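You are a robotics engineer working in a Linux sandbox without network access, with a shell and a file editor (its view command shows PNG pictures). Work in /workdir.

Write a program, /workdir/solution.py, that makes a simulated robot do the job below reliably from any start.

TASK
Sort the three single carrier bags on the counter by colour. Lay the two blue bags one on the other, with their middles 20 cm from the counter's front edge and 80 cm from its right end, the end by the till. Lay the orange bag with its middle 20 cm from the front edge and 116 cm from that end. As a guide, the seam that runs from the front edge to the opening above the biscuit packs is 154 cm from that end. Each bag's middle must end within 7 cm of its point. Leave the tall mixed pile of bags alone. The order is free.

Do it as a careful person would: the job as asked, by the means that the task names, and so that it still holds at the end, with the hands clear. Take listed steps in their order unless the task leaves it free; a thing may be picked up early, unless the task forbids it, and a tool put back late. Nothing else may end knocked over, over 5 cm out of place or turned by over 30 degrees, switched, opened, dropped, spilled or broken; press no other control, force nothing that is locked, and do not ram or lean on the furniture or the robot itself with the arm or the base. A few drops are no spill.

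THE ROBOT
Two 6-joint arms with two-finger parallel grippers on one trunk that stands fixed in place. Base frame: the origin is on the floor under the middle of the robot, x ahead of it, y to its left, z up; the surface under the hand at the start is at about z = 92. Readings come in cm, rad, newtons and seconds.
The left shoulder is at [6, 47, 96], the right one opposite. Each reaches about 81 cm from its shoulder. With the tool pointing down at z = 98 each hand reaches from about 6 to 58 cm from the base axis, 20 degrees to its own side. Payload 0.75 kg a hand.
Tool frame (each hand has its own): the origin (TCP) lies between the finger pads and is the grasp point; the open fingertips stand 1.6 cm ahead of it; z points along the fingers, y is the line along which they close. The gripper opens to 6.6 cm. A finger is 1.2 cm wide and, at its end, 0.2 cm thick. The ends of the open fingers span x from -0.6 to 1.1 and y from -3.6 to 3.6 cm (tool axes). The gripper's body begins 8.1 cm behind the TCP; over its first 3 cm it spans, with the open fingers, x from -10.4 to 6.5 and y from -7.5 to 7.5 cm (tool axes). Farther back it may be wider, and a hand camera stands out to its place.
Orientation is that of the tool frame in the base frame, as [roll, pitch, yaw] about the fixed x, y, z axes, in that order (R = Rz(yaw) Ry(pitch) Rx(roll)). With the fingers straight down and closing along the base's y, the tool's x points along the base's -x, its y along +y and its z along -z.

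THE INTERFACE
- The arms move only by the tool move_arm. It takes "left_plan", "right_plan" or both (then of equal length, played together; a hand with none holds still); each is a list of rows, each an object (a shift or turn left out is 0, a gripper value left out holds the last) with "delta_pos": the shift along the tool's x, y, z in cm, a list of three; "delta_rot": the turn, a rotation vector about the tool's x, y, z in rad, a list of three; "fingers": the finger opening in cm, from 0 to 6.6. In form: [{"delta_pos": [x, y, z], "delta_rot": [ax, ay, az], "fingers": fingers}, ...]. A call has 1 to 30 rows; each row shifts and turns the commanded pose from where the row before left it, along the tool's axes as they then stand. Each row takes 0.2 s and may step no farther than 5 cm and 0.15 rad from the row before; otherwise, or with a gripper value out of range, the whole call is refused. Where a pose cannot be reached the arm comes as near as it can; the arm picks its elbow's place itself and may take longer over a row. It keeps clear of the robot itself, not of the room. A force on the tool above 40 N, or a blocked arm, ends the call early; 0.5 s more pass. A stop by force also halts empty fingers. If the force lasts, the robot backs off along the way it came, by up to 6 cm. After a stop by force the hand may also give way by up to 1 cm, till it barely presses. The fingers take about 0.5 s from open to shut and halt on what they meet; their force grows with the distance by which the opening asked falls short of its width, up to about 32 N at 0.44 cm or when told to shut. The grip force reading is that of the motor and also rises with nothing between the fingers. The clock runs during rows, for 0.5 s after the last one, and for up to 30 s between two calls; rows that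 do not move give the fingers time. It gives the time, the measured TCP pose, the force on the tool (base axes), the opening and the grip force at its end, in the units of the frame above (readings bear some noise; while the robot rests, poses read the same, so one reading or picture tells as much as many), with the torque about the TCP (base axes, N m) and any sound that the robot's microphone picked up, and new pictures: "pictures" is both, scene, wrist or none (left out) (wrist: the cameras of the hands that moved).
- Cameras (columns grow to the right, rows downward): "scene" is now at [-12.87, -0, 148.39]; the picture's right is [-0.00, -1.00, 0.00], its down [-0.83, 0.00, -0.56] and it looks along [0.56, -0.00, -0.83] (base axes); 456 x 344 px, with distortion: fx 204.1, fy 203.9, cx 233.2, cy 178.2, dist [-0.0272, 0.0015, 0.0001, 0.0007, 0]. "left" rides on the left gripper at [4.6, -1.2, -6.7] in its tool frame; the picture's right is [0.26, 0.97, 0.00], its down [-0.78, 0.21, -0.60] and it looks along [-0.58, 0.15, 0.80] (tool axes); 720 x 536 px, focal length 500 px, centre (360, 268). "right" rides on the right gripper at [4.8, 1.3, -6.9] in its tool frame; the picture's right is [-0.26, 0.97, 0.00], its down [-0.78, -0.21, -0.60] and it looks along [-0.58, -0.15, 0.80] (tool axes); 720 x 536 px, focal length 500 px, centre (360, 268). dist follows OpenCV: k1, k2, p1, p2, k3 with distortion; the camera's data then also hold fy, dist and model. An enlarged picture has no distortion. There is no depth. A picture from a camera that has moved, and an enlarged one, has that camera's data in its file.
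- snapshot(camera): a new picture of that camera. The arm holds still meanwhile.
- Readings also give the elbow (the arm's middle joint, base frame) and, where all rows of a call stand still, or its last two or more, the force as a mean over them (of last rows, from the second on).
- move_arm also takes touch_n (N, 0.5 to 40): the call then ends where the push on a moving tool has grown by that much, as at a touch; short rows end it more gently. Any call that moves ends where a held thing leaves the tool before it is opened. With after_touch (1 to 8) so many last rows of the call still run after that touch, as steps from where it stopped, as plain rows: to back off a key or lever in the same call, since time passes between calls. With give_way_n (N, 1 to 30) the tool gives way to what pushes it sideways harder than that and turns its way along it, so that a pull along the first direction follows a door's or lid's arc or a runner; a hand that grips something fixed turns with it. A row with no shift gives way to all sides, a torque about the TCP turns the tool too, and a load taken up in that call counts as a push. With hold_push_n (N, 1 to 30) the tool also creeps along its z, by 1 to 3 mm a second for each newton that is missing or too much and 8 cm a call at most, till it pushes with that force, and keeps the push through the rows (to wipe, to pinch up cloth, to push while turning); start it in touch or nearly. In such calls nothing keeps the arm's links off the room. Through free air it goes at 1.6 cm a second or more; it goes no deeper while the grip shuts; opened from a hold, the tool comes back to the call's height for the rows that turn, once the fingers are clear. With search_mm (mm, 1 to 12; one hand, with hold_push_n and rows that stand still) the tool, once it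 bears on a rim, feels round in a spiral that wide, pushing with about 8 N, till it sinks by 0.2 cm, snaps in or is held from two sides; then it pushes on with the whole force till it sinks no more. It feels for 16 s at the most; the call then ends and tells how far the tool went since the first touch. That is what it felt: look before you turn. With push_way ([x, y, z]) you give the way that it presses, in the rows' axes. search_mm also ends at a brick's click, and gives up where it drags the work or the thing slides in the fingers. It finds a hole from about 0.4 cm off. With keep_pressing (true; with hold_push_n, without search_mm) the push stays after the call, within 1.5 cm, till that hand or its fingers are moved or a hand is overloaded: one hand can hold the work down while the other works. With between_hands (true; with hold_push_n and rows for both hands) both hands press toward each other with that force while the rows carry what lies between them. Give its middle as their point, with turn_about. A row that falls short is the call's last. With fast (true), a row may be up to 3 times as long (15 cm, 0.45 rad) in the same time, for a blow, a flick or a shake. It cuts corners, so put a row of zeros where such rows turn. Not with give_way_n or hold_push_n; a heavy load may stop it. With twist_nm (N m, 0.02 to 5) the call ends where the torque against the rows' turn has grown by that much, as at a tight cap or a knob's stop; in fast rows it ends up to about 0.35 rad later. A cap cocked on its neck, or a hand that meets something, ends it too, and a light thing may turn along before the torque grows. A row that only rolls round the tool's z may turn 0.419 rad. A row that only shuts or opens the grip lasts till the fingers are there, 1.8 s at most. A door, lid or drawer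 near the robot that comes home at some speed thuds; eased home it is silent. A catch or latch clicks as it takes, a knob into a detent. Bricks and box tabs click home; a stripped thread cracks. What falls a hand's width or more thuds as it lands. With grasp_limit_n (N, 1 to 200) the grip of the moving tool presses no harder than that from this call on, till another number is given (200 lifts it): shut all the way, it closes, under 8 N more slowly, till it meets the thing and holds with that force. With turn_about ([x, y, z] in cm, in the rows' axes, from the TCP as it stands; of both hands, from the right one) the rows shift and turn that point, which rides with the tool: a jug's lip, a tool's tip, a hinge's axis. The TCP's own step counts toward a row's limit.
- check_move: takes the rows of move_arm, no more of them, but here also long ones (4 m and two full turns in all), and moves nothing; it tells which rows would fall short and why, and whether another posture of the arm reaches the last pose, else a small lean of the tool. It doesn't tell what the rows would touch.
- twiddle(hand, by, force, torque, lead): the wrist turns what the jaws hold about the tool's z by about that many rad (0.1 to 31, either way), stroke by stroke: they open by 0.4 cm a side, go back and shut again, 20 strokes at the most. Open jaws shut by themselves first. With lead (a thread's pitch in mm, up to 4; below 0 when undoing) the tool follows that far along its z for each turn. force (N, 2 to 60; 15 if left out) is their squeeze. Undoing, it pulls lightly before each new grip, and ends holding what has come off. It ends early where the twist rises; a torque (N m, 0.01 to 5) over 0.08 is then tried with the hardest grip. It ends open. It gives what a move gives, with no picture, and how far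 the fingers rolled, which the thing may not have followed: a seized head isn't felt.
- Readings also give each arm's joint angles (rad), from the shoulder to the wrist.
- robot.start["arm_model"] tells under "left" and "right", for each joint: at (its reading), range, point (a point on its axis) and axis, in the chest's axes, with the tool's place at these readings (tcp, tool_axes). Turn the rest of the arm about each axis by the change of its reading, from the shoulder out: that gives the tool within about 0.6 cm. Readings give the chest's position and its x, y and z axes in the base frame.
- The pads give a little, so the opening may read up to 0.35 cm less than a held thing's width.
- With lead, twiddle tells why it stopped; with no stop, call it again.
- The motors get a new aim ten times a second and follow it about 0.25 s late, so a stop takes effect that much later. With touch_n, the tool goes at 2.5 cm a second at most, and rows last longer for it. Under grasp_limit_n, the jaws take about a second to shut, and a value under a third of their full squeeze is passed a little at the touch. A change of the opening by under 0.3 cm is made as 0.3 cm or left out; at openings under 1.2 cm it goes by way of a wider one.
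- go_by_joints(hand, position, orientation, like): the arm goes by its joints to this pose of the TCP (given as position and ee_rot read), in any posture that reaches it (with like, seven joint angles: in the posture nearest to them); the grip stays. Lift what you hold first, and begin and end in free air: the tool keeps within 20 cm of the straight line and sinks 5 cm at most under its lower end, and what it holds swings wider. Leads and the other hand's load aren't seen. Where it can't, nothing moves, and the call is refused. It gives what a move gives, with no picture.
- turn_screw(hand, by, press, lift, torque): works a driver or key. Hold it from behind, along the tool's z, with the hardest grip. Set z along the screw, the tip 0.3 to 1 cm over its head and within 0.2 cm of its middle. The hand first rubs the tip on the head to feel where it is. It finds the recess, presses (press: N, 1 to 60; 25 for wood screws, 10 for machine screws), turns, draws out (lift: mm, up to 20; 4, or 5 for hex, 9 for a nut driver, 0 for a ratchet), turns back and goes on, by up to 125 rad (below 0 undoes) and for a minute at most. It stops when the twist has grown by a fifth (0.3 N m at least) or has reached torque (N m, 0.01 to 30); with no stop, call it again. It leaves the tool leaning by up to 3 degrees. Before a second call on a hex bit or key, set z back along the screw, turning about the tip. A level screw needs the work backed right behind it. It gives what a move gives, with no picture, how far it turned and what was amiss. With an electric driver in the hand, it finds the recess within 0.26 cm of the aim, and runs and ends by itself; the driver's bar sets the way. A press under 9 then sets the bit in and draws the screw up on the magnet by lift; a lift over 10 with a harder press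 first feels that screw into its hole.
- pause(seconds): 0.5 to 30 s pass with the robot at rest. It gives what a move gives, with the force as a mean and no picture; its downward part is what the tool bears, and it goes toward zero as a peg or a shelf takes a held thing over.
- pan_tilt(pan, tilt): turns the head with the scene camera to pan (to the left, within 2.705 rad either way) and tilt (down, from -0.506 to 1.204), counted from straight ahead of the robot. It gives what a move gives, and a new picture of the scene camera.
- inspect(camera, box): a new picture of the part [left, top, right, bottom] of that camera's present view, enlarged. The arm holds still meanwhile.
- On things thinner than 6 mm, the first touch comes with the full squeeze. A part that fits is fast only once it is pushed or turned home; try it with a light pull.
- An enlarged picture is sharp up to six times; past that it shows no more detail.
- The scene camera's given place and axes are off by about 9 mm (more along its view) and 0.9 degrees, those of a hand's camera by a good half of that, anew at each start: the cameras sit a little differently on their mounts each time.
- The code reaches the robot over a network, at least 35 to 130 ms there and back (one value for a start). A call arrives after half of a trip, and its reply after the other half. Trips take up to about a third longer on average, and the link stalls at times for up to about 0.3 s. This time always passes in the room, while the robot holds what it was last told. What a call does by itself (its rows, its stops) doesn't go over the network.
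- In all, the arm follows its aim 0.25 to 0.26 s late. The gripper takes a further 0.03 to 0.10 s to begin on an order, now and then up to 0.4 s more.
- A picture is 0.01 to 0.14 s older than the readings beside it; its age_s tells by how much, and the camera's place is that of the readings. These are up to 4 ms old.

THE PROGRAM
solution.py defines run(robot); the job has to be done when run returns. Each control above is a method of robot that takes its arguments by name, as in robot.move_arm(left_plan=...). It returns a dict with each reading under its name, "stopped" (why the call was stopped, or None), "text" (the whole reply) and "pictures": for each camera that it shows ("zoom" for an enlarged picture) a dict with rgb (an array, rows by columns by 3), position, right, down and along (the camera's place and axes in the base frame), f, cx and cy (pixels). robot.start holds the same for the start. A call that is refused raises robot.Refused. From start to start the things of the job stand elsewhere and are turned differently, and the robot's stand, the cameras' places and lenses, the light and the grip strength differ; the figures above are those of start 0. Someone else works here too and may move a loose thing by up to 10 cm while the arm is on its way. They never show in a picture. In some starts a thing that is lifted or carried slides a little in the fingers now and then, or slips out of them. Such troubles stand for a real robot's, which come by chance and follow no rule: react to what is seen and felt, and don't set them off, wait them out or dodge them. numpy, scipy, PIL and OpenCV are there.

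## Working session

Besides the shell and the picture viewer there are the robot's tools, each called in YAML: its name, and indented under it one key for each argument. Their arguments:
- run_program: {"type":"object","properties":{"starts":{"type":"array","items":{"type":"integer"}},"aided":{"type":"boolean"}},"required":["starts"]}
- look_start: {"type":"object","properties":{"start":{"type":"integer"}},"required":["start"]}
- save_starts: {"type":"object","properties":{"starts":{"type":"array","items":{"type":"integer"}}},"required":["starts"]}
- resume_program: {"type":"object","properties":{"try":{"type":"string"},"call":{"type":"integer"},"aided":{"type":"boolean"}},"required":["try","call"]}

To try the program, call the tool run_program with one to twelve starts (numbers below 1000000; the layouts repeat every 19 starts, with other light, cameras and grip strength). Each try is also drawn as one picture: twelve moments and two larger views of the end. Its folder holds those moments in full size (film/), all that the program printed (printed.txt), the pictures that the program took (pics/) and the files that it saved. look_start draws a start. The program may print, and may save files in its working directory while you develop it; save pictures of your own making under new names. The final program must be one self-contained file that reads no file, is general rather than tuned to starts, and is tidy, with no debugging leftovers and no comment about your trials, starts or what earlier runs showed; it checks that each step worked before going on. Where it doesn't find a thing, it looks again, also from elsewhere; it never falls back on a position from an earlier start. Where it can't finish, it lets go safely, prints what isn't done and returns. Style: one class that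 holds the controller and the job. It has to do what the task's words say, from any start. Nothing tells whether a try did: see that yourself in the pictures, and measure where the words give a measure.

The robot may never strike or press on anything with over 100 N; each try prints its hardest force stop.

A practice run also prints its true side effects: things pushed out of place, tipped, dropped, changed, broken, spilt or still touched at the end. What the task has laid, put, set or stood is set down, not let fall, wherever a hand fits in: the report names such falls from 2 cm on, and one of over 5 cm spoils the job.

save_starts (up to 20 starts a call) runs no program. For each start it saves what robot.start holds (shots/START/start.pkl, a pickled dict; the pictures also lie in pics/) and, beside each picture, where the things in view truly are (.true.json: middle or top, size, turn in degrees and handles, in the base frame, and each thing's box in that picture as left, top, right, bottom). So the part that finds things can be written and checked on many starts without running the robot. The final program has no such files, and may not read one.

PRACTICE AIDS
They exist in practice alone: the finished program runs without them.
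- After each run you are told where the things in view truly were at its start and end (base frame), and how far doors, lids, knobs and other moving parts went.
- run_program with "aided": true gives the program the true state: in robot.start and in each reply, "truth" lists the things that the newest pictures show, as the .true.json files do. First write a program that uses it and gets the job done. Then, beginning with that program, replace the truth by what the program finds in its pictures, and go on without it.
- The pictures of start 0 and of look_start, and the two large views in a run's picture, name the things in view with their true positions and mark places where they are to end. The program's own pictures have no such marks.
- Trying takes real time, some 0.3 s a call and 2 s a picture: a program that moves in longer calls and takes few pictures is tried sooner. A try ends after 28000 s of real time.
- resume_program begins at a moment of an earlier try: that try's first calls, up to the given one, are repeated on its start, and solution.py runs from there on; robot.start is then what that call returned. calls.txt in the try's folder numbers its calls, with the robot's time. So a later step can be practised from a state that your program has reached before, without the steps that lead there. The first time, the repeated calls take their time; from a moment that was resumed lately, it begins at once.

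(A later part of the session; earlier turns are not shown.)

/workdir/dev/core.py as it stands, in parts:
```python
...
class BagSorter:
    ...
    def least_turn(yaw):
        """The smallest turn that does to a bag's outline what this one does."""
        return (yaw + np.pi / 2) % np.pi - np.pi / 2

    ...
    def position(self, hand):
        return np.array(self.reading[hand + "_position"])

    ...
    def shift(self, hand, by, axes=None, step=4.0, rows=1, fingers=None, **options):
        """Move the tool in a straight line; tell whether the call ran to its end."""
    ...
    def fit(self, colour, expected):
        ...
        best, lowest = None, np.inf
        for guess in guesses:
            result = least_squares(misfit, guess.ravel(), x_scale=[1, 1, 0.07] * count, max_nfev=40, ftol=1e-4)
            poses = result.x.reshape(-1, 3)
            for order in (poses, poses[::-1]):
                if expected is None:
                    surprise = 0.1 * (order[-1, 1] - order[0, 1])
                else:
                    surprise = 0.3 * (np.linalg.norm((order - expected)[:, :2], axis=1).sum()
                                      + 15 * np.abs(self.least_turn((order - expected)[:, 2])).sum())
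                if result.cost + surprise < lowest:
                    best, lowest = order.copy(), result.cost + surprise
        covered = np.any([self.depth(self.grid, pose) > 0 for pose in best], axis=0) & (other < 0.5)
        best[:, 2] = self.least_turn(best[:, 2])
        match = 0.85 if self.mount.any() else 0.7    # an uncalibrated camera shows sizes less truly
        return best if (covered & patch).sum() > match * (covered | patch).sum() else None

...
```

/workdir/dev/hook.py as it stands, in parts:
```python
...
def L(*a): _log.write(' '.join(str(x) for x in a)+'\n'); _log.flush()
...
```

run_program:
  starts: [115,120,121,122,123,124,125,126,127,128]

```text
start 115: the program ran to its end; ended at 271 s after 142 calls; force stops 0; side effects: none; picture: runs/035_start115/film.png
truly, at the start (base frame, cm): carrier bag middle [58.0, 1.0, 92.1], its own corners [[39.4, 15.7, 92.1], [39.4, -13.7, 92.1], [73.4, -13.8, 92.1], [73.4, 15.7, 92.1]], 100% lying open; packing counter top [64.0, -37.5, 92.0], turned -90.0 degrees; carrier bag middle [60.0, -34.0, 92.1], its own corners [[41.1, -19.6, 92.1], [41.7, -49.1, 92.1], [75.6, -48.5, 92.1], [75.1, -19.0, 92.1]], 100% lying open; carrier bag middle [43.0, -69.0, 92.1], its own corners [[24.0, -54.8, 92.1], [24.8, -84.3, 92.1], [58.8, -83.3, 92.1], [58.0, -53.8, 92.1]], 100% lying open; spares drawer middle [34.2, 9.0, 82.8], slid to 0.0 (shut 0.0, open 25.0); stationery drawer middle [34.2, -36.5, 82.8], slid to 0.0 (shut 0.0, open 25.0)
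truly, at the end (base frame, cm): carrier bag middle [43.7, 1.8, 92.1], its own corners [[23.6, 14.4, 92.1], [26.9, -14.9, 92.1], [60.6, -11.2, 92.1], [57.4, 18.1, 92.1]], 100% lying open; packing counter top [64.0, -37.5, 92.0], turned -90.0 degrees; carrier bag middle [44.1, -32.1, 92.1], its own corners [[25.6, -17.2, 92.1], [25.3, -46.7, 92.1], [59.3, -47.0, 92.1], [59.6, -17.5, 92.1]], 100% lying open; carrier bag middle [44.5, -37.2, 92.3], its own corners [[25.8, -22.6, 92.3], [26.0, -52.0, 92.1], [59.9, -51.9, 92.1], [59.8, -22.4, 92.3]], 100% lying open
truly, parts that move: spares drawer slides from 0 (shut) to 250 (open) mm: 0 at the start, 0 to 0 on the way, 0 at the end; stationery drawer slides from 0 (shut) to 250 (open) mm: 0 at the start, 0 to 0 on the way, 0 at the end; cleaning drawer slides from 0 (shut) to 250 (open) mm: 0 at the start, 0 to 0 on the way, 0 at the end
Done: the blue bags lie stacked in their place and the orange bag in its own.

start 120: the program ran to its end; ended at 223 s after 116 calls; force stops 0; side effects: none; picture: runs/035_start120/film.png
truly, at the start (base frame, cm): carrier bag middle [58.0, 1.0, 92.1], its own corners [[39.4, 15.7, 92.1], [39.4, -13.7, 92.1], [73.4, -13.8, 92.1], [73.4, 15.7, 92.1]], 100% lying open; packing counter top [64.0, -37.5, 92.0], turned -90.0 degrees; carrier bag middle [60.0, -34.0, 92.1], its own corners [[41.1, -19.6, 92.1], [41.7, -49.1, 92.1], [75.6, -48.5, 92.1], [75.1, -19.0, 92.1]], 100% lying open; carrier bag middle [43.0, -69.0, 92.1], its own corners [[24.0, -54.8, 92.1], [24.8, -84.3, 92.1], [58.8, -83.3, 92.1], [58.0, -53.8, 92.1]], 100% lying open; stationery drawer middle [34.2, -36.5, 82.8], slid to 0.0 (shut 0.0, open 25.0); spares drawer middle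 [34.2, 9.0, 82.8], slid to 0.0 (shut 0.0, open 25.0)
truly, at the end (base frame, cm): carrier bag middle [45.3, 0.7, 92.1], its own corners [[25.6, 13.9, 92.1], [28.0, -15.5, 92.1], [61.9, -12.7, 92.1], [59.4, 16.7, 92.1]], 100% lying open; packing counter top [64.0, -37.5, 92.0], turned -90.0 degrees; carrier bag middle [43.7, -32.4, 92.1], its own corners [[24.0, -19.1, 92.1], [26.3, -48.6, 92.1], [60.2, -46.0, 92.1], [57.9, -16.7, 92.1]], 100% lying open; carrier bag middle [44.6, -37.5, 92.3], its own corners [[25.1, -24.2, 92.3], [27.0, -53.2, 92.1], [60.3, -51.2, 92.1], [59.0, -21.8, 92.3]], 100% lying open
truly, parts that move: stationery drawer slides from 0 (shut) to 250 (open) mm: 0 at the start, 0 to 0 on the way, 0 at the end; spares drawer slides from 0 (shut) to 250 (open) mm: 0 at the start, 0 to 0 on the way, 0 at the end; cleaning drawer slides from 0 (shut) to 250 (open) mm: 0 at the start, 0 to 0 on the way, 0 at the end
Done: the blue bags lie stacked in their place and the orange bag in its own.

start 121: the program ran to its end; ended at 265 s after 140 calls; force stops 0; side effects: none; picture: runs/035_start121/film.png
truly, at the start (base frame, cm): carrier bag middle [58.0, 6.0, 92.1], its own corners [[39.4, 20.7, 92.1], [39.4, -8.8, 92.1], [73.4, -8.8, 92.1], [73.4, 20.7, 92.1]], 100% lying open; packing counter top [64.0, -32.5, 92.0], turned -90.0 degrees; carrier bag middle [60.0, -29.0, 92.1], its own corners [[41.1, -14.6, 92.1], [41.6, -44.1, 92.1], [75.6, -43.5, 92.1], [75.1, -14.0, 92.1]], 100% lying open; carrier bag middle [43.0, -64.0, 92.1], its own corners [[24.0, -49.8, 92.1], [24.8, -79.3, 92.1], [58.8, -78.3, 92.1], [58.0, -48.8, 92.1]], 100% lying open; stationery drawer middle [34.2, -31.5, 82.8], slid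 to 0.0 (shut 0.0, open 25.0); spares drawer middle [34.2, 14.0, 82.8], slid to 0.0 (shut 0.0, open 25.0)
truly, at the end (base frame, cm): carrier bag middle [44.6, 5.8, 92.1], its own corners [[25.7, 20.1, 92.1], [26.4, -9.3, 92.1], [60.4, -8.5, 92.1], [59.7, 20.9, 92.1]], 100% lying open; packing counter top [64.0, -32.5, 92.0], turned -90.0 degrees; carrier bag middle [44.2, -26.6, 92.1], its own corners [[24.4, -13.5, 92.1], [27.0, -42.9, 92.1], [60.9, -39.9, 92.1], [58.2, -10.8, 92.1]], 100% lying open; carrier bag middle [45.3, -31.6, 92.3], its own corners [[25.5, -18.7, 92.3], [28.2, -47.8, 92.1], [61.7, -45.0, 92.1], [59.3, -15.6, 92.3]], 100% lying open
truly, parts that move: stationery drawer slides from 0 (shut) to 250 (open) mm: 0 at the start, 0 to 0 on the way, 0 at the end; spares drawer slides from 0 (shut) to 250 (open) mm: 0 at the start, 0 to 0 on the way, 0 at the end; cleaning drawer slides from 0 (shut) to 250 (open) mm: 0 at the start, 0 to 0 on the way, 0 at the end
Done: the blue bags lie stacked in their place and the orange bag in its own.

start 122: the program ran to its end; ended at 242 s after 128 calls; force stops 0; side effects: none; picture: runs/035_start122/film.png
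truly, at the start (base frame, cm): carrier bag middle [58.0, -4.0, 92.1], its own corners [[39.4, 10.7, 92.1], [39.4, -18.8, 92.1], [73.4, -18.8, 92.1], [73.4, 10.7, 92.1]], 100% lying open; packing counter top [64.0, -42.5, 92.0], turned -90.0 degrees; carrier bag middle [60.0, -39.0, 92.1], its own corners [[41.1, -24.6, 92.1], [41.6, -54.1, 92.1], [75.6, -53.5, 92.1], [75.1, -24.0, 92.1]], 100% lying open; carrier bag middle [43.0, -74.0, 92.1], its own corners [[24.0, -59.8, 92.1], [24.8, -89.3, 92.1], [58.8, -88.3, 92.1], [58.0, -58.8, 92.1]], 100% lying open; stationery drawer middle [34.2, -41.5, 82.8], slid to 0.0 (shut 0.0, open 25.0)
truly, at the end (base frame, cm): carrier bag middle [44.1, -4.2, 92.1], its own corners [[24.8, 9.7, 92.1], [26.2, -19.8, 92.1], [60.1, -18.2, 92.1], [58.8, 11.2, 92.1]], 100% lying open; packing counter top [64.0, -42.5, 92.0], turned -90.0 degrees; carrier bag middle [44.0, -37.0, 92.1], its own corners [[25.1, -22.5, 92.1], [25.6, -52.0, 92.1], [59.6, -51.5, 92.1], [59.1, -22.0, 92.1]], 100% lying open; carrier bag middle [44.3, -42.0, 92.3], its own corners [[25.6, -27.5, 92.3], [25.9, -56.8, 92.1], [59.6, -56.3, 92.1], [59.6, -27.1, 92.3]], 100% lying open
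truly, parts that move: stationery drawer slides from 0 (shut) to 250 (open) mm: 0 at the start, 0 to 0 on the way, 0 at the end; spares drawer slides from 0 (shut) to 250 (open) mm: 0 at the start, 0 to 0 on the way, 0 at the end; cleaning drawer slides from 0 (shut) to 250 (open) mm: 0 at the start, 0 to 0 on the way, 0 at the end
Done: the blue bags lie stacked in their place and the orange bag in its own.

start 123: the program ran to its end; ended at 259 s after 135 calls; force stops 0; side effects: none; picture: runs/035_start123/film.png
truly, at the start (base frame, cm): carrier bag middle [58.0, 1.0, 92.1], its own corners [[39.4, 15.7, 92.1], [39.4, -13.8, 92.1], [73.4, -13.8, 92.1], [73.4, 15.7, 92.1]], 100% lying open; packing counter top [64.0, -37.5, 92.0], turned -90.0 degrees; carrier bag middle [60.0, -34.0, 92.1], its own corners [[41.1, -19.6, 92.1], [41.6, -49.1, 92.1], [75.6, -48.5, 92.1], [75.1, -19.0, 92.1]], 100% lying open; carrier bag middle [43.0, -69.0, 92.1], its own corners [[24.0, -54.8, 92.1], [24.8, -84.3, 92.1], [58.8, -83.3, 92.1], [58.0, -53.8, 92.1]], 100% lying open; stationery drawer middle [34.2, -36.5, 82.8], slid to 0.0 (shut 0.0, open 25.0)
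truly, at the end (base frame, cm): carrier bag middle [44.7, 1.1, 92.1], its own corners [[26.0, 15.8, 92.1], [26.1, -13.7, 92.1], [60.1, -13.6, 92.1], [60.0, 15.9, 92.1]], 100% lying open; packing counter top [64.0, -37.5, 92.0], turned -90.0 degrees; carrier bag middle [44.4, -31.9, 92.1], its own corners [[24.8, -18.5, 92.1], [26.8, -47.9, 92.1], [60.8, -45.5, 92.1], [58.6, -16.4, 92.1]], 100% lying open; carrier bag middle [45.0, -36.7, 92.3], its own corners [[25.4, -23.4, 92.3], [27.5, -52.6, 92.1], [61.4, -50.3, 92.2], [59.3, -20.9, 92.3]], 100% lying open
truly, parts that move: stationery drawer slides from 0 (shut) to 250 (open) mm: 0 at the start, 0 to 0 on the way, 0 at the end; spares drawer slides from 0 (shut) to 250 (open) mm: 0 at the start, 0 to 0 on the way, 0 at the end; cleaning drawer slides from 0 (shut) to 250 (open) mm: 0 at the start, 0 to 0 on the way, 0 at the end
Done: the blue bags lie stacked in their place and the orange bag in its own.

start 124: the program ran to its end; ended at 256 s after 135 calls; force stops 0; side effects: none; picture: runs/035_start124/film.png
truly, at the start (base frame, cm): carrier bag middle [58.0, 1.0, 92.1], its own corners [[39.4, 15.7, 92.1], [39.4, -13.8, 92.1], [73.4, -13.8, 92.1], [73.4, 15.7, 92.1]], 100% lying open; packing counter top [64.0, -37.5, 92.0], turned -90.0 degrees; carrier bag middle [60.0, -34.0, 92.1], its own corners [[41.1, -19.6, 92.1], [41.6, -49.1, 92.1], [75.6, -48.5, 92.1], [75.1, -19.0, 92.1]], 100% lying open; carrier bag middle [43.0, -69.0, 92.1], its own corners [[24.0, -54.8, 92.1], [24.8, -84.3, 92.1], [58.8, -83.3, 92.1], [58.0, -53.8, 92.1]], 100% lying open; spares drawer middle [34.2, 9.0, 82.8], slid to 0.0 (shut 0.0, open 25.0); stationery drawer middle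 [34.2, -36.5, 82.8], slid to 0.0 (shut 0.0, open 25.0)
truly, at the end (base frame, cm): carrier bag middle [45.3, 1.2, 92.1], its own corners [[25.8, 14.7, 92.1], [27.7, -14.7, 92.1], [61.6, -12.6, 92.1], [59.8, 16.9, 92.1]], 100% lying open; packing counter top [64.0, -37.5, 92.0], turned -90.0 degrees; carrier bag middle [43.1, -32.1, 92.1], its own corners [[23.0, -19.5, 92.1], [26.2, -48.8, 92.1], [60.0, -45.1, 92.1], [56.8, -15.8, 92.1]], 100% lying open; carrier bag middle [44.3, -38.9, 92.3], its own corners [[24.5, -25.8, 92.3], [26.9, -54.9, 92.1], [60.8, -52.3, 92.1], [58.4, -22.9, 92.3]], 100% lying open
truly, parts that move: spares drawer slides from 0 (shut) to 250 (open) mm: 0 at the start, 0 to 0 on the way, 0 at the end; stationery drawer slides from 0 (shut) to 250 (open) mm: 0 at the start, 0 to 0 on the way, 0 at the end; cleaning drawer slides from 0 (shut) to 250 (open) mm: 0 at the start, 0 to 0 on the way, 0 at the end
Done: the blue bags lie stacked in their place and the orange bag in its own.

start 125: the program ran to its end; ended at 217 s after 114 calls; force stops 0; side effects: none; picture: runs/035_start125/film.png
truly, at the start (base frame, cm): carrier bag middle [63.0, 1.0, 92.1], its own corners [[44.4, 15.7, 92.1], [44.4, -13.8, 92.1], [78.4, -13.8, 92.1], [78.4, 15.7, 92.1]], 100% lying open; packing counter top [69.0, -37.5, 92.0], turned -90.0 degrees; carrier bag middle [65.0, -34.0, 92.1], its own corners [[46.1, -19.6, 92.1], [46.6, -49.1, 92.1], [80.6, -48.5, 92.1], [80.1, -19.0, 92.1]], 100% lying open; carrier bag middle [48.0, -69.0, 92.1], its own corners [[29.0, -54.8, 92.1], [29.8, -84.3, 92.1], [63.8, -83.3, 92.1], [63.0, -53.8, 92.1]], 100% lying open; spares drawer middle [39.2, 9.0, 82.8], slid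 to 0.0 (shut 0.0, open 25.0); stationery drawer middle [39.2, -36.5, 82.8], slid to 0.0 (shut 0.0, open 25.0)
truly, at the end (base frame, cm): carrier bag middle [49.6, 1.2, 92.1], its own corners [[31.4, 16.4, 92.1], [30.6, -13.1, 92.1], [64.6, -13.9, 92.1], [65.4, 15.6, 92.1]], 100% lying open; packing counter top [69.0, -37.5, 92.0], turned -90.0 degrees; carrier bag middle [49.3, -32.4, 92.1], its own corners [[30.5, -17.9, 92.1], [30.9, -47.4, 92.1], [64.8, -47.0, 92.1], [64.5, -17.5, 92.1]], 100% lying open; carrier bag middle [48.9, -35.8, 92.3], its own corners [[30.2, -21.2, 92.3], [30.5, -50.6, 92.2], [64.2, -50.2, 92.2], [64.2, -20.9, 92.3]], 100% lying open
truly, parts that move: spares drawer slides from 0 (shut) to 250 (open) mm: 0 at the start, 0 to 0 on the way, 0 at the end; stationery drawer slides from 0 (shut) to 250 (open) mm: 0 at the start, 0 to 0 on the way, 0 at the end; cleaning drawer slides from 0 (shut) to 250 (open) mm: 0 at the start, 0 to 0 on the way, 0 at the end
Done: the blue bags lie stacked in their place and the orange bag in its own.

start 126: the program ran to its end; ended at 239 s after 123 calls; force stops 0; side effects: none; picture: runs/035_start126/film.png
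truly, at the start (base frame, cm): carrier bag middle [63.0, 1.0, 92.1], its own corners [[44.4, 15.7, 92.1], [44.4, -13.7, 92.1], [78.4, -13.8, 92.1], [78.4, 15.7, 92.1]], 100% lying open; packing counter top [69.0, -37.5, 92.0], turned -90.0 degrees; carrier bag middle [65.0, -34.0, 92.1], its own corners [[46.1, -19.6, 92.1], [46.7, -49.1, 92.1], [80.6, -48.5, 92.1], [80.1, -19.0, 92.1]], 100% lying open; carrier bag middle [48.0, -69.0, 92.1], its own corners [[29.0, -54.8, 92.1], [29.8, -84.3, 92.1], [63.8, -83.3, 92.1], [63.0, -53.8, 92.1]], 100% lying open; spares drawer middle [39.2, 9.0, 82.8], slid to 0.0 (shut 0.0, open 25.0); stationery drawer middle [39.2, -36.5, 82.8], slid to 0.0 (shut 0.0, open 25.0)
truly, at the end (base frame, cm): carrier bag middle [49.6, 1.2, 92.1], its own corners [[30.7, 15.5, 92.1], [31.3, -13.9, 92.1], [65.3, -13.2, 92.1], [64.7, 16.3, 92.1]], 100% lying open; packing counter top [69.0, -37.5, 92.0], turned -90.0 degrees; carrier bag middle [49.3, -32.0, 92.1], its own corners [[32.1, -15.5, 92.1], [29.3, -44.9, 92.1], [63.2, -48.1, 92.1], [66.0, -18.8, 92.1]], 100% lying open; carrier bag middle [48.2, -38.3, 92.3], its own corners [[30.1, -23.1, 92.3], [29.1, -52.3, 92.1], [63.1, -53.6, 92.1], [64.1, -24.1, 92.3]], 100% lying open
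truly, parts that move: spares drawer slides from 0 (shut) to 250 (open) mm: 0 at the start, 0 to 0 on the way, 0 at the end; stationery drawer slides from 0 (shut) to 250 (open) mm: 0 at the start, 0 to 0 on the way, 0 at the end; cleaning drawer slides from 0 (shut) to 250 (open) mm: 0 at the start, 0 to 0 on the way, 0 at the end
Done: the blue bags lie stacked in their place and the orange bag in its own.

start 127: the program ran to its end; ended at 227 s after 121 calls; force stops 0; side effects: none; picture: runs/035_start127/film.png
truly, at the start (base frame, cm): carrier bag middle [63.0, 1.0, 92.1], its own corners [[44.4, 15.7, 92.1], [44.4, -13.8, 92.1], [78.4, -13.8, 92.1], [78.4, 15.7, 92.1]], 100% lying open; packing counter top [69.0, -37.5, 92.0], turned -90.0 degrees; carrier bag middle [65.0, -34.0, 92.1], its own corners [[46.1, -19.6, 92.1], [46.6, -49.1, 92.1], [80.6, -48.5, 92.1], [80.1, -19.0, 92.1]], 100% lying open; carrier bag middle [48.0, -69.0, 92.1], its own corners [[29.0, -54.8, 92.1], [29.8, -84.3, 92.1], [63.8, -83.3, 92.1], [63.0, -53.8, 92.1]], 100% lying open; spares drawer middle [39.2, 9.0, 82.8], slid to 0.0 (shut 0.0, open 25.0); stationery drawer middle [39.2, -36.5, 82.8], slid to 0.0 (shut 0.0, open 25.0)
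truly, at the end (base frame, cm): carrier bag middle [50.1, 1.2, 92.1], its own corners [[30.7, 14.9, 92.1], [32.3, -14.6, 92.1], [66.2, -12.7, 92.1], [64.6, 16.8, 92.1]], 100% lying open; packing counter top [69.0, -37.5, 92.0], turned -90.0 degrees; carrier bag middle [49.7, -32.4, 92.1], its own corners [[32.5, -16.1, 92.1], [29.9, -45.5, 92.1], [63.8, -48.4, 92.1], [66.3, -19.0, 92.1]], 100% lying open; carrier bag middle [49.2, -37.3, 92.3], its own corners [[31.7, -21.3, 92.3], [29.7, -50.6, 92.1], [63.4, -53.2, 92.1], [65.6, -23.8, 92.3]], 100% lying open
truly, parts that move: spares drawer slides from 0 (shut) to 250 (open) mm: 0 at the start, 0 to 0 on the way, 0 at the end; stationery drawer slides from 0 (shut) to 250 (open) mm: 0 at the start, 0 to 0 on the way, 0 at the end; cleaning drawer slides from 0 (shut) to 250 (open) mm: 0 at the start, 0 to 0 on the way, 0 at the end
Done: the blue bags lie stacked in their place and the orange bag in its own.

start 128: the program ran to its end; ended at 258 s after 133 calls; force stops 0; side effects: none; picture: runs/035_start128/film.png
truly, at the start (base frame, cm): carrier bag middle [58.0, 1.0, 92.1], its own corners [[39.4, 15.7, 92.1], [39.4, -13.7, 92.1], [73.4, -13.8, 92.1], [73.4, 15.7, 92.1]], 100% lying open; packing counter top [64.0, -37.5, 92.0], turned -90.0 degrees; carrier bag middle [60.0, -34.0, 92.1], its own corners [[41.1, -19.6, 92.1], [41.7, -49.1, 92.1], [75.6, -48.5, 92.1], [75.1, -19.0, 92.1]], 100% lying open; carrier bag middle [43.0, -69.0, 92.1], its own corners [[24.0, -54.8, 92.1], [24.8, -84.3, 92.1], [58.8, -83.3, 92.1], [58.0, -53.8, 92.1]], 100% lying open; stationery drawer middle [34.2, -36.5, 82.8], slid to 0.0 (shut 0.0, open 25.0)
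truly, at the end (base frame, cm): carrier bag middle [44.5, 1.4, 92.1], its own corners [[26.5, 16.8, 92.1], [25.4, -12.7, 92.1], [59.4, -13.9, 92.1], [60.4, 15.6, 92.1]], 100% lying open; packing counter top [64.0, -37.5, 92.0], turned -90.0 degrees; carrier bag middle [44.5, -31.9, 92.1], its own corners [[26.0, -17.1, 92.1], [25.9, -46.6, 92.1], [59.9, -46.7, 92.1], [60.0, -17.2, 92.1]], 100% lying open; carrier bag middle [44.2, -36.7, 92.3], its own corners [[25.2, -22.5, 92.3], [26.0, -51.7, 92.1], [59.9, -51.1, 92.2], [59.2, -21.6, 92.3]], 100% lying open
truly, parts that move: stationery drawer slides from 0 (shut) to 250 (open) mm: 0 at the start, 0 to 0 on the way, 0 at the end; spares drawer slides from 0 (shut) to 250 (open) mm: 0 at the start, 0 to 0 on the way, 0 at the end; cleaning drawer slides from 0 (shut) to 250 (open) mm: 0 at the start, 0 to 0 on the way, 0 at the end
Done: the blue bags lie stacked in their place and the orange bag in its own.
```

```bash
cd /workdir && for d in runs/035*; do echo "== $d"; grep -A9 PERT $d/log.txt | grep -e PERT -e undist -e '  no' -e LOOK| cut -c1-120; grep -e "\['" $d/log.txt | grep '^      ' | cut -c1-250; done; grep -v -e '^      ' -e undist runs/035_start124/log.txt | tail -32
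```

```text
== runs/035_start115
PERT 3 ['upper'] [ 3.3 -9.5  0. ]
   undisturbed True 0.0
   undisturbed False 161.6
PERT 8 ['lower', 'upper'] [  0.5 -10.   -0.1]
   undisturbed True 0.0
   undisturbed False 200.2
== runs/035_start120
PERT 8 ['lower', 'upper'] [ 2.4 -9.7 -0. ]
   undisturbed True 0.0
   undisturbed False 207.9
== runs/035_start121
PERT 3 ['upper'] [10.  -0.6  0. ]
   undisturbed True 0.0
   undisturbed False 255.4
PERT 5 ['upper'] [ 8.4 -5.4 -0.1]
   undisturbed True 0.0
   undisturbed False 219.3
== runs/035_start122
PERT 7 ['lower', 'upper'] [ 1.7 -9.9  0. ]
   undisturbed True 0.0
   undisturbed False 196.8
PERT 8 ['lower', 'upper'] [ 4.6  8.9 -0.1]
   undisturbed True 0.0
   undisturbed False 224.9
== runs/035_start123
PERT 2 ['lower'] [-0.7 10.  -0. ]
   undisturbed True 0.0
   undisturbed False 287.6
PERT 9 ['lower', 'upper'] [ -0.7 -10.    0.3]
   undisturbed True 0.0
   undisturbed False 231.3
== runs/035_start124
PERT 7 ['lower', 'upper'] [ 2.  -9.8  0.3]
   undisturbed True 0.0
   undisturbed False 221.2
PERT 9 ['lower', 'upper'] [-3.2  9.5  0. ]
   undisturbed True 0.0
   undisturbed False 297.9
== runs/035_start125
PERT 0 ['orange'] [-4.5  8.9 -0.1]
   undisturbed True 0.0
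   undisturbed False 218.2
PERT 7 ['lower', 'upper'] [-1.5  9.9  0. ]
   undisturbed True 0.0
   undisturbed False 112.0
== runs/035_start126
PERT 8 ['lower', 'upper'] [ 9.  -4.4 -0.1]
   undisturbed True 0.0
   undisturbed False 290.4
== runs/035_start127
PERT 2 ['lower'] [-7.6  6.5 -0.1]
   undisturbed True 0.0
   undisturbed False 310.0
PERT 3 ['lower'] [ 4.  -9.2 -0.2]
   undisturbed True 0.0
   undisturbed False 294.3
== runs/035_start128
PERT 3 ['upper'] [ 4.6 -8.9 -0.2]
   undisturbed True 0.0
   undisturbed False 217.7
PERT 5 ['upper'] [ 9.5 -3.   0.1]
   undisturbed True 0.0
   undisturbed False 244.0
LOOK t=120 orange(43.2 9.7 -1) lower(42.8 -37.8 2) upper(44.1 -45.5 -1)  
SLIDE ['upper'] (42.7 -35.1 2) 1
   press right [ 47. -58.] far 42 lever [  2.9 -12.5] way [-0.7 10.5] swing [3.4]
LOOK t=132 orange(43.2 9.7 -1) lower(40.5 -28.7 6) upper(42.1 -35.6 4)  
PERT 7 ['lower', 'upper'] [ 2.  -9.8  0.3]
   press right [ 35. -37.] far 32 lever [-6.3 -4.8] way [  3.4 -11.3] swing [14.8]
SLIDE ['upper'] (40.4 -27.4 6) 1
   press right [ 45. -48.] far 39 lever [  2.9 -12.4] way [-1.2  8.4] swing [1.4]
LOOK t=154 orange(43.2 9.7 -1) lower(45.2 -46.2 8) upper(43.1 -39.5 10)  
SLIDE ['upper'] (45.4 -47.6 8) 1
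   press right [ 41. -27.] far 40 lever [-2.1 12.5] way [ 2.8 -8. ] swing [-2.9]
LOOK t=167 orange(43.2 9.7 -1) lower(47.5 -54.1 7) upper(45.5 -47.3 9)  
PERT 9 ['lower', 'upper'] [-3.2  9.5  0. ]
   press right [ 47. -50.] far 41 lever [0.5 0.7] way [-3.2  9.5] swing [1.6]
SLIDE ['upper'] (47.6 -55.3 7) 1
   press right [ 43. -35.] far 40 lever [-2.5 12.3] way [ 2.6 -7.9] swing [-2.]
LOOK t=190 orange(43.2 9.7 -1) lower(43.9 -44.8 7) upper(41.9 -38.0 9)  
SLIDE ['upper'] (44.0 -46.1 7) 1
   press right [ 39. -26.] far 39 lever [-2.9 12. ] way [ 2.6 -8. ] swing [-1.3]
LOOK t=203 orange(43.2 9.7 -1) lower(46.9 -52.4 9) upper(44.7 -45.7 11)  
SLIDE ['upper'] (47.1 -53.8 9) 1
   press right [ 42. -34.] far 39 lever [-2.7 11.7] way [ 2.9 -8. ] swing [-1.9]
LOOK t=215 orange(43.2 9.7 -1) lower(49.6 -60.0 10) upper(47.4 -53.3 11)  
SLIDE ['lower', 'upper'] (43.2 -35.2 -0) 0
   press right [ 46. -56.] far 41 lever [-2.5  0.6] way [-5.2 21.9] swing [-10.7]
LOOK t=230 orange(43.2 9.7 -1) lower(44.2 -38.0 9) upper(42.1 -31.3 11)  
SLIDE ['lower', 'upper'] (43.2 -35.2 -0) 0
   press right [ 55. -40.] far 49 lever [11.9 -5.4] way [-1.1 -2.5] swing [-4.8]
LOOK t=242 orange(43.2 9.7 -1) lower(43.2 -39.4 4) upper(41.6 -32.5 6)  
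SLIDE ['orange'] (43.3 0.8 -0) 0
   press left [43. 20.] far 52 lever [-0.2 10.3] way [-0.  -8.8] swing [0.3]
LOOK t=256 orange(44.0 1.0 4) lower(43.2 -39.4 4) upper(41.6 -32.5 6)  
```

```bash
cd /workdir && python3 - <<'EOF'
s=open('dev/core.py').read()
old=s[s.index("                else:\n                    surprise = 0.3"):s.index("                if result.cost + surprise < lowest:")]
new='''                else:
                    change = order - expected
                    shifts = np.r_[change[:, :2], np.diff(change[:, :2], axis=0)]
                    surprise = 0.3 * (np.linalg.norm(shifts, axis=1).sum()
                                      + 15 * np.abs(self.least_turn(change[:, 2])).sum())
'''
s=s.replace(old,new)
open('dev/core.py','w').write(s)
EOF
cat > dev/slip.py <<'EOF'

class Slip(Pert):
    done=False
    def __init__(s,robot):
        super().__init__(robot); s.stage=s.rng.integers(0,4); s.k=0; s.when={int(s.rng.integers(6,10))}
    def reach(s,hand,target,*a,**k):
        if s._v and not s.done and k.get('step')==1.0:
            s.k+=1
            if (s.stage<2 and s.k==s.stage+1) or (s.stage>=2 and s.k==3):
                f=1 if s.stage<2 else (0.35 if s.stage==2 else 0.7)
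                super().reach(hand,s.position(hand)+f*(target-s.position(hand)),*a,**k)
                L('SLIP',s.stage); s.shift(hand,np.zeros(3),fingers=2); s.shift(hand,[-3,0,1]); s.shift(hand,np.zeros(3),fingers=0); s.done=True; return False
        return super().reach(hand,target,*a,**k)
def run(robot):
    Slip(robot).run()
EOF
cat dev/core.py dev/hook.py dev/pert.py dev/slip.py > solution.py
```

```text
(no output)
```

run_program:
  starts: [130,131,132,133,134,135,136,137]

```text
start 130: the program ran to its end; ended at 257 s after 139 calls; force stops 0; side effects: none; picture: runs/036_start130/film.png
truly, at the start (base frame, cm): carrier bag middle [58.0, 1.0, 92.1], its own corners [[39.4, 15.7, 92.1], [39.4, -13.7, 92.1], [73.4, -13.8, 92.1], [73.4, 15.7, 92.1]], 100% lying open; packing counter top [64.0, -37.5, 92.0], turned -90.0 degrees; carrier bag middle [60.0, -34.0, 92.1], its own corners [[41.1, -19.6, 92.1], [41.7, -49.1, 92.1], [75.6, -48.5, 92.1], [75.1, -19.0, 92.1]], 100% lying open; carrier bag middle [43.0, -69.0, 92.1], its own corners [[24.0, -54.8, 92.1], [24.8, -84.3, 92.1], [58.8, -83.3, 92.1], [58.0, -53.8, 92.1]], 100% lying open; spares drawer middle [34.2, 9.0, 82.8], slid to 0.0 (shut 0.0, open 25.0); stationery drawer middle [34.2, -36.5, 82.8], slid to 0.0 (shut 0.0, open 25.0)
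truly, at the end (base frame, cm): carrier bag middle [45.0, 1.0, 92.1], its own corners [[26.0, 15.2, 92.1], [26.9, -14.3, 92.1], [60.8, -13.3, 92.1], [60.0, 16.2, 92.1]], 100% lying open; packing counter top [64.0, -37.5, 92.0], turned -90.0 degrees; carrier bag middle [44.8, -31.5, 92.1], its own corners [[26.9, -15.8, 92.1], [25.5, -45.3, 92.1], [59.4, -47.0, 92.1], [60.9, -17.5, 92.1]], 100% lying open; carrier bag middle [44.9, -37.9, 92.3], its own corners [[27.3, -22.0, 92.3], [25.4, -51.4, 92.1], [59.1, -53.5, 92.1], [61.2, -24.1, 92.3]], 100% lying open
truly, parts that move: spares drawer slides from 0 (shut) to 250 (open) mm: 0 at the start, 0 to 0 on the way, 0 at the end; stationery drawer slides from 0 (shut) to 250 (open) mm: 0 at the start, 0 to 0 on the way, 0 at the end; cleaning drawer slides from 0 (shut) to 250 (open) mm: 0 at the start, 0 to 0 on the way, 0 at the end
Done: the blue bags lie stacked in their place and the orange bag in its own.

start 131: the program ran to its end; ended at 221 s after 120 calls; force stops 0; side effects: none; picture: runs/036_start131/film.png
truly, at the start (base frame, cm): carrier bag middle [58.0, -4.0, 92.1], its own corners [[39.4, 10.7, 92.1], [39.4, -18.7, 92.1], [73.4, -18.8, 92.1], [73.4, 10.7, 92.1]], 100% lying open; packing counter top [64.0, -42.5, 92.0], turned -90.0 degrees; carrier bag middle [60.0, -39.0, 92.1], its own corners [[41.1, -24.6, 92.1], [41.7, -54.1, 92.1], [75.6, -53.5, 92.1], [75.1, -24.0, 92.1]], 100% lying open; carrier bag middle [43.0, -74.0, 92.1], its own corners [[24.0, -59.8, 92.1], [24.8, -89.3, 92.1], [58.8, -88.3, 92.1], [58.0, -58.8, 92.1]], 100% lying open; stationery drawer middle [34.2, -41.5, 82.8], slid to 0.0 (shut 0.0, open 25.0)
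truly, at the end (base frame, cm): carrier bag middle [44.8, -4.0, 92.1], its own corners [[26.4, 11.0, 92.1], [25.9, -18.5, 92.1], [59.9, -19.0, 92.1], [60.4, 10.5, 92.1]], 100% lying open; packing counter top [64.0, -42.5, 92.0], turned -90.0 degrees; carrier bag middle [44.6, -38.2, 92.1], its own corners [[25.8, -23.7, 92.1], [26.2, -53.2, 92.1], [60.0, -52.9, 92.1], [59.8, -23.4, 92.1]], 100% lying open; carrier bag middle [44.5, -40.7, 92.3], its own corners [[25.4, -26.9, 92.3], [26.3, -55.8, 92.3], [60.3, -55.0, 92.3], [59.3, -25.5, 92.3]], 100% lying open
truly, parts that move: stationery drawer slides from 0 (shut) to 250 (open) mm: 0 at the start, 0 to 0 on the way, 0 at the end; spares drawer slides from 0 (shut) to 250 (open) mm: 0 at the start, 0 to 0 on the way, 0 at the end; cleaning drawer slides from 0 (shut) to 250 (open) mm: 0 at the start, 0 to 0 on the way, 0 at the end
Done: the blue bags lie stacked in their place and the orange bag in its own.

start 132: the program ran to its end; ended at 197 s after 104 calls; force stops 0; side effects: none; picture: runs/036_start132/film.png
truly, at the start (base frame, cm): carrier bag middle [58.0, 1.0, 92.1], its own corners [[39.4, 15.7, 92.1], [39.4, -13.7, 92.1], [73.4, -13.8, 92.1], [73.4, 15.7, 92.1]], 100% lying open; packing counter top [64.0, -37.5, 92.0], turned -90.0 degrees; carrier bag middle [60.0, -34.0, 92.1], its own corners [[41.1, -19.6, 92.1], [41.7, -49.1, 92.1], [75.6, -48.5, 92.1], [75.1, -19.0, 92.1]], 100% lying open; carrier bag middle [43.0, -69.0, 92.1], its own corners [[24.0, -54.8, 92.1], [24.8, -84.3, 92.1], [58.8, -83.3, 92.1], [58.0, -53.8, 92.1]], 100% lying open; spares drawer middle [34.2, 9.0, 82.8], slid to 0.0 (shut 0.0, open 25.0); stationery drawer middle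 [34.2, -36.5, 82.8], slid to 0.0 (shut 0.0, open 25.0)
truly, at the end (base frame, cm): carrier bag middle [45.2, 1.4, 92.1], its own corners [[26.1, 15.4, 92.1], [27.2, -14.1, 92.1], [61.2, -12.8, 92.1], [60.1, 16.7, 92.1]], 100% lying open; packing counter top [64.0, -37.5, 92.0], turned -90.0 degrees; carrier bag middle [43.9, -32.3, 92.1], its own corners [[24.5, -18.7, 92.1], [26.2, -48.1, 92.1], [60.1, -46.2, 92.1], [58.4, -16.7, 92.1]], 100% lying open; carrier bag middle [44.7, -37.3, 92.3], its own corners [[25.5, -23.5, 92.3], [26.7, -52.6, 92.1], [60.7, -51.4, 92.1], [59.4, -21.9, 92.3]], 100% lying open
truly, parts that move: spares drawer slides from 0 (shut) to 250 (open) mm: 0 at the start, 0 to 0 on the way, 0 at the end; stationery drawer slides from 0 (shut) to 250 (open) mm: 0 at the start, 0 to 0 on the way, 0 at the end; cleaning drawer slides from 0 (shut) to 250 (open) mm: 0 at the start, 0 to 0 on the way, 0 at the end
Done: the blue bags lie stacked in their place and the orange bag in its own.

start 133: the program ran to its end; ended at 226 s after 119 calls; force stops 0; side effects: none; picture: runs/036_start133/film.png
truly, at the start (base frame, cm): carrier bag middle [58.0, 6.0, 92.1], its own corners [[39.4, 20.7, 92.1], [39.4, -8.7, 92.1], [73.4, -8.8, 92.1], [73.4, 20.7, 92.1]], 100% lying open; packing counter top [64.0, -32.5, 92.0], turned -90.0 degrees; carrier bag middle [60.0, -29.0, 92.1], its own corners [[41.1, -14.6, 92.1], [41.7, -44.1, 92.1], [75.6, -43.5, 92.1], [75.1, -14.0, 92.1]], 100% lying open; carrier bag middle [43.0, -64.0, 92.1], its own corners [[24.0, -49.8, 92.1], [24.8, -79.3, 92.1], [58.8, -78.3, 92.1], [58.0, -48.8, 92.1]], 100% lying open; stationery drawer middle [34.2, -31.5, 82.8],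 slid to 0.0 (shut 0.0, open 25.0); spares drawer middle [34.2, 14.0, 82.8], slid to 0.0 (shut 0.0, open 25.0)
truly, at the end (base frame, cm): carrier bag middle [45.1, 6.3, 92.1], its own corners [[25.7, 19.9, 92.1], [27.4, -9.5, 92.1], [61.4, -7.5, 92.1], [59.6, 21.9, 92.1]], 100% lying open; packing counter top [64.0, -32.5, 92.0], turned -90.0 degrees; carrier bag middle [44.3, -28.1, 92.1], its own corners [[25.7, -13.3, 92.1], [25.7, -42.8, 92.1], [59.5, -42.9, 92.1], [59.7, -13.4, 92.1]], 100% lying open; carrier bag middle [44.3, -30.3, 92.3], its own corners [[25.6, -15.8, 92.3], [25.8, -45.1, 92.3], [59.9, -44.9, 92.3], [59.6, -15.4, 92.3]], 100% lying open
truly, parts that move: stationery drawer slides from 0 (shut) to 250 (open) mm: 0 at the start, 0 to 0 on the way, 0 at the end; spares drawer slides from 0 (shut) to 250 (open) mm: 0 at the start, 0 to 0 on the way, 0 at the end; cleaning drawer slides from 0 (shut) to 250 (open) mm: 0 at the start, 0 to 0 on the way, 0 at the end
Done: the blue bags lie stacked in their place and the orange bag in its own.

start 134: the program ran to its end; ended at 209 s after 111 calls; force stops 0; side effects: none; picture: runs/036_start134/film.png
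truly, at the start (base frame, cm): carrier bag middle [58.0, 1.0, 92.1], its own corners [[39.4, 15.7, 92.1], [39.4, -13.7, 92.1], [73.4, -13.8, 92.1], [73.4, 15.7, 92.1]], 100% lying open; packing counter top [64.0, -37.5, 92.0], turned -90.0 degrees; carrier bag middle [60.0, -34.0, 92.1], its own corners [[41.1, -19.6, 92.1], [41.7, -49.1, 92.1], [75.6, -48.5, 92.1], [75.1, -19.0, 92.1]], 100% lying open; carrier bag middle [43.0, -69.0, 92.1], its own corners [[24.0, -54.8, 92.1], [24.8, -84.3, 92.1], [58.8, -83.3, 92.1], [58.0, -53.8, 92.1]], 100% lying open; spares drawer middle [34.2, 9.0, 82.8], slid to 0.0 (shut 0.0, open 25.0); stationery drawer middle [34.2, -36.5, 82.8], slid to 0.0 (shut 0.0, open 25.0)
truly, at the end (base frame, cm): carrier bag middle [44.3, 1.0, 92.1], its own corners [[26.1, 16.3, 92.1], [25.2, -13.2, 92.1], [59.2, -14.2, 92.1], [60.1, 15.3, 92.1]], 100% lying open; packing counter top [64.0, -37.5, 92.0], turned -90.0 degrees; carrier bag middle [44.8, -32.3, 92.1], its own corners [[26.8, -16.9, 92.1], [25.7, -46.3, 92.1], [59.6, -47.6, 92.1], [60.8, -18.2, 92.1]], 100% lying open; carrier bag middle [44.1, -37.1, 92.3], its own corners [[25.6, -22.3, 92.3], [25.5, -51.8, 92.1], [59.4, -51.9, 92.2], [59.6, -22.4, 92.3]], 100% lying open
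truly, parts that move: spares drawer slides from 0 (shut) to 250 (open) mm: 0 at the start, 0 to 0 on the way, 0 at the end; stationery drawer slides from 0 (shut) to 250 (open) mm: 0 at the start, 0 to 0 on the way, 0 at the end; cleaning drawer slides from 0 (shut) to 250 (open) mm: 0 at the start, 0 to 0 on the way, 0 at the end
Done: the blue bags lie stacked in their place and the orange bag in its own.

start 135: the program ran to its end; ended at 251 s after 138 calls; force stops 0; side effects: none; picture: runs/036_start135/film.png
truly, at the start (base frame, cm): carrier bag middle [58.0, 1.0, 92.1], its own corners [[39.4, 15.7, 92.1], [39.4, -13.8, 92.1], [73.4, -13.8, 92.1], [73.4, 15.7, 92.1]], 100% lying open; packing counter top [64.0, -37.5, 92.0], turned -90.0 degrees; carrier bag middle [60.0, -34.0, 92.1], its own corners [[41.1, -19.6, 92.1], [41.6, -49.1, 92.1], [75.6, -48.5, 92.1], [75.1, -19.0, 92.1]], 100% lying open; carrier bag middle [43.0, -69.0, 92.1], its own corners [[24.0, -54.8, 92.1], [24.8, -84.3, 92.1], [58.8, -83.3, 92.1], [58.0, -53.8, 92.1]], 100% lying open; spares drawer middle [34.2, 9.0, 82.8], slid to 0.0 (shut 0.0, open 25.0); stationery drawer middle [34.2, -36.5, 82.8], slid to 0.0 (shut 0.0, open 25.0)
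truly, at the end (base frame, cm): carrier bag middle [44.9, 0.9, 92.1], its own corners [[26.0, 15.4, 92.1], [26.5, -14.1, 92.1], [60.5, -13.6, 92.1], [60.0, 15.9, 92.1]], 100% lying open; packing counter top [64.0, -37.5, 92.0], turned -90.0 degrees; carrier bag middle [45.4, -32.0, 92.1], its own corners [[28.6, -15.2, 92.1], [25.3, -44.6, 92.1], [59.0, -48.4, 92.1], [62.3, -19.1, 92.1]], 100% lying open; carrier bag middle [43.9, -37.6, 92.3], its own corners [[25.5, -22.7, 92.3], [24.9, -51.5, 92.1], [58.9, -52.7, 92.2], [59.5, -23.2, 92.3]], 100% lying open
truly, parts that move: spares drawer slides from 0 (shut) to 250 (open) mm: 0 at the start, 0 to 0 on the way, 0 at the end; stationery drawer slides from 0 (shut) to 250 (open) mm: 0 at the start, 0 to 0 on the way, 0 at the end; cleaning drawer slides from 0 (shut) to 250 (open) mm: 0 at the start, 0 to 0 on the way, 0 at the end
Done: the blue bags lie stacked in their place and the orange bag in its own.

start 136: the program ran to its end; ended at 252 s after 140 calls; force stops 0; side effects: none; picture: runs/036_start136/film.png
truly, at the start (base frame, cm): carrier bag middle [58.0, 1.0, 92.1], its own corners [[39.4, 15.7, 92.1], [39.4, -13.7, 92.1], [73.4, -13.8, 92.1], [73.4, 15.7, 92.1]], 100% lying open; packing counter top [64.0, -37.5, 92.0], turned -90.0 degrees; carrier bag middle [60.0, -34.0, 92.1], its own corners [[41.1, -19.6, 92.1], [41.7, -49.1, 92.1], [75.6, -48.5, 92.1], [75.1, -19.0, 92.1]], 100% lying open; carrier bag middle [43.0, -69.0, 92.1], its own corners [[24.0, -54.8, 92.1], [24.8, -84.3, 92.1], [58.8, -83.3, 92.1], [58.0, -53.8, 92.1]], 100% lying open; spares drawer middle [34.2, 9.0, 82.8], slid to 0.0 (shut 0.0, open 25.0); stationery drawer middle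 [34.2, -36.5, 82.8], slid to 0.0 (shut 0.0, open 25.0)
truly, at the end (base frame, cm): carrier bag middle [45.1, 1.2, 92.1], its own corners [[26.0, 15.3, 92.1], [27.0, -14.2, 92.1], [61.0, -13.0, 92.1], [60.0, 16.4, 92.1]], 100% lying open; packing counter top [64.0, -37.5, 92.0], turned -90.0 degrees; carrier bag middle [44.1, -32.1, 92.1], its own corners [[24.8, -18.3, 92.1], [26.2, -47.7, 92.1], [60.1, -46.1, 92.1], [58.7, -16.8, 92.1]], 100% lying open; carrier bag middle [44.7, -36.9, 92.3], its own corners [[25.4, -23.2, 92.3], [26.7, -52.3, 92.1], [60.7, -51.0, 92.1], [59.4, -21.5, 92.3]], 100% lying open
truly, parts that move: spares drawer slides from 0 (shut) to 250 (open) mm: 0 at the start, 0 to 0 on the way, 0 at the end; stationery drawer slides from 0 (shut) to 250 (open) mm: 0 at the start, 0 to 0 on the way, 0 at the end; cleaning drawer slides from 0 (shut) to 250 (open) mm: 0 at the start, 0 to 0 on the way, 0 at the end
Done: the blue bags lie stacked in their place and the orange bag in its own.

start 137: the program ran to its end; ended at 206 s after 112 calls; force stops 0; side effects: none; picture: runs/036_start137/film.png
truly, at the start (base frame, cm): carrier bag middle [58.0, -4.0, 92.1], its own corners [[39.4, 10.7, 92.1], [39.4, -18.8, 92.1], [73.4, -18.8, 92.1], [73.4, 10.7, 92.1]], 100% lying open; packing counter top [64.0, -42.5, 92.0], turned -90.0 degrees; carrier bag middle [60.0, -39.0, 92.1], its own corners [[41.1, -24.6, 92.1], [41.6, -54.1, 92.1], [75.6, -53.5, 92.1], [75.1, -24.0, 92.1]], 100% lying open; carrier bag middle [43.0, -74.0, 92.1], its own corners [[24.0, -59.8, 92.1], [24.8, -89.3, 92.1], [58.8, -88.3, 92.1], [58.0, -58.8, 92.1]], 100% lying open; stationery drawer middle [34.2, -41.5, 82.8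], slid to 0.0 (shut 0.0, open 25.0)
truly, at the end (base frame, cm): carrier bag middle [44.6, -4.0, 92.1], its own corners [[26.0, 10.9, 92.1], [25.9, -18.6, 92.1], [59.9, -18.8, 92.1], [60.0, 10.7, 92.1]], 100% lying open; packing counter top [64.0, -42.5, 92.0], turned -90.0 degrees; carrier bag middle [44.8, -36.9, 92.1], its own corners [[27.2, -21.0, 92.1], [25.3, -50.4, 92.1], [59.2, -52.7, 92.1], [61.1, -23.2, 92.1]], 100% lying open; carrier bag middle [43.8, -42.8, 92.3], its own corners [[25.4, -27.7, 92.3], [24.8, -56.9, 92.1], [58.8, -57.9, 92.1], [59.4, -28.4, 92.3]], 100% lying open
truly, parts that move: stationery drawer slides from 0 (shut) to 250 (open) mm: 0 at the start, 0 to 0 on the way, 0 at the end; spares drawer slides from 0 (shut) to 250 (open) mm: 0 at the start, 0 to 0 on the way, 0 at the end; cleaning drawer slides from 0 (shut) to 250 (open) mm: 0 at the start, 0 to 0 on the way, 0 at the end
Done: the blue bags lie stacked in their place and the orange bag in its own.
```

```bash
cd /workdir && for d in runs/036*; do echo "== $d $(grep -c DRAW $d/log.txt) draws $(grep -e SLIP -e PERT $d/log.txt | tr '\n' ' ')"; awk '/SLIP/{f=1} f&&/LOOK/{print;exit}' $d/log.txt; tail -1 $d/log.txt;  grep -e "\['" $d/log.txt | grep '^      ' | cut -c1-250; done; grep -v -e '^      ' -e undist -e press runs/036_start135/log.txt | tail -26
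```

```text
== runs/036_start130 2 draws SLIP 2 PERT 8 ['lower', 'upper'] [-6.7 -7.5 -0.1] 
LOOK t=90 orange(43.2 9.7 -0) lower(43.2 -42.0 1) upper(36.7 -73.5 -11)  
LOOK t=257 orange(43.9 1.0 2) lower(43.7 -31.5 -3) upper(44.0 -38.0 -4)  
== runs/036_start131 2 draws SLIP 2 
LOOK t=87 orange(43.4 5.1 -1) lower(43.4 -47.0 1) upper(37.1 -79.8 -15)  
LOOK t=220 orange(43.7 -4.1 -1) lower(43.6 -38.4 1) upper(43.3 -41.1 1)  
== runs/036_start132 1 draws SLIP 3 PERT 6 ['lower', 'upper'] [ 5.2  8.6 -0.2] 
LOOK t=89 orange(43.2 10.2 -0) lower(43.0 -42.2 2) upper(34.7 -73.6 -27)  
LOOK t=197 orange(43.8 1.4 2) lower(42.4 -32.4 3) upper(43.5 -37.4 2)  
== runs/036_start133 2 draws SLIP 1 
LOOK t=88 orange(43.3 14.7 -1) lower(43.1 -36.8 1) upper(36.1 -70.3 -1)  
LOOK t=226 orange(43.8 6.1 3) lower(42.9 -28.3 -0) upper(43.4 -30.7 0)  
== runs/036_start134 1 draws SLIP 3 PERT 9 ['lower', 'upper'] [ 9.9 -1.1  0. ] 
LOOK t=91 orange(43.5 10.0 -1) lower(43.5 -41.8 -1) upper(37.3 -70.1 -20)  
LOOK t=209 orange(43.6 1.2 -1) lower(44.1 -32.5 -2) upper(43.6 -37.2 -1)  
== runs/036_start135 2 draws SLIP 1 PERT 8 ['lower', 'upper'] [ 9.1 -4.1 -0.2] 
LOOK t=85 orange(42.9 9.5 -2) lower(42.7 -42.2 2) upper(34.8 -77.4 -5)  
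LOOK t=251 orange(43.5 0.9 1) lower(44.0 -31.9 -6) upper(42.7 -37.6 -1)  
== runs/036_start136 2 draws SLIP 2 PERT 9 ['lower', 'upper'] [-2.7 -9.6  0. ] 
LOOK t=88 orange(42.5 9.2 -3) lower(43.3 -41.6 0) upper(37.8 -73.3 -13)  
LOOK t=252 orange(44.0 1.1 2) lower(42.9 -32.4 3) upper(43.9 -37.2 2)  
== runs/036_start137 1 draws SLIP 3 PERT 8 ['lower', 'upper'] [ 9.4  3.4 -0. ] 
LOOK t=89 orange(42.9 4.9 -2) lower(43.1 -46.8 1) upper(36.1 -76.7 -27)  
LOOK t=206 orange(43.3 -3.9 -0) lower(43.6 -36.9 -4) upper(42.8 -42.8 -1)  
DRAW
SLIP 1
LOOK t=85 orange(42.9 9.5 -2) lower(42.7 -42.2 2) upper(34.8 -77.4 -5)  
SLIDE ['upper'] (33.4 -75.7 -0) 0
LOOK t=97 orange(42.9 9.5 -2) lower(42.7 -42.2 2) upper(32.3 -75.2 -5)  
DRAW
LOOK t=122 orange(42.9 9.5 -2) lower(42.6 -42.2 2) upper(35.6 -72.0 -34)  
SLIDE ['upper'] (43.3 -63.2 2) 0
LOOK t=138 orange(42.9 9.5 -2) lower(42.6 -42.2 2) upper(43.0 -64.2 7)  
SLIDE ['upper'] (42.7 -46.2 2) 1
LOOK t=152 orange(42.9 9.5 -2) lower(42.5 -39.4 1) upper(41.9 -46.7 6)  
PERT 8 ['lower', 'upper'] [ 9.1 -4.1 -0.2]
SLIDE ['upper'] (42.5 -37.5 1) 1
LOOK t=174 orange(42.9 9.5 -2) lower(52.6 -43.5 0) upper(52.0 -50.8 5)  
SLIDE ['upper'] (52.6 -41.7 0) 1
LOOK t=187 orange(42.9 9.5 -2) lower(53.8 -35.8 -4) upper(52.6 -42.7 0)  
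SLIDE ['upper'] (53.9 -34.6 -4) 1
LOOK t=200 orange(42.9 9.5 -2) lower(55.1 -28.5 -8) upper(53.6 -34.8 -2)  
SLIDE ['upper'] (55.2 -28.1 -8) 1
LOOK t=212 orange(42.9 9.5 -2) lower(56.5 -23.2 -10) upper(54.8 -28.6 -6)  
SLIDE ['lower', 'upper'] (43.0 -35.2 -0) 0
LOOK t=226 orange(42.9 9.5 -2) lower(43.9 -33.5 -9) upper(42.3 -39.1 -4)  
SLIDE ['lower', 'upper'] (43.0 -35.2 -0) 0
LOOK t=238 orange(42.9 9.5 -2) lower(44.0 -31.9 -6) upper(42.7 -37.6 -2)  
SLIDE ['orange'] (43.3 0.8 -0) 0
LOOK t=251 orange(43.5 0.9 1) lower(44.0 -31.9 -6) upper(42.7 -37.6 -1)  
```

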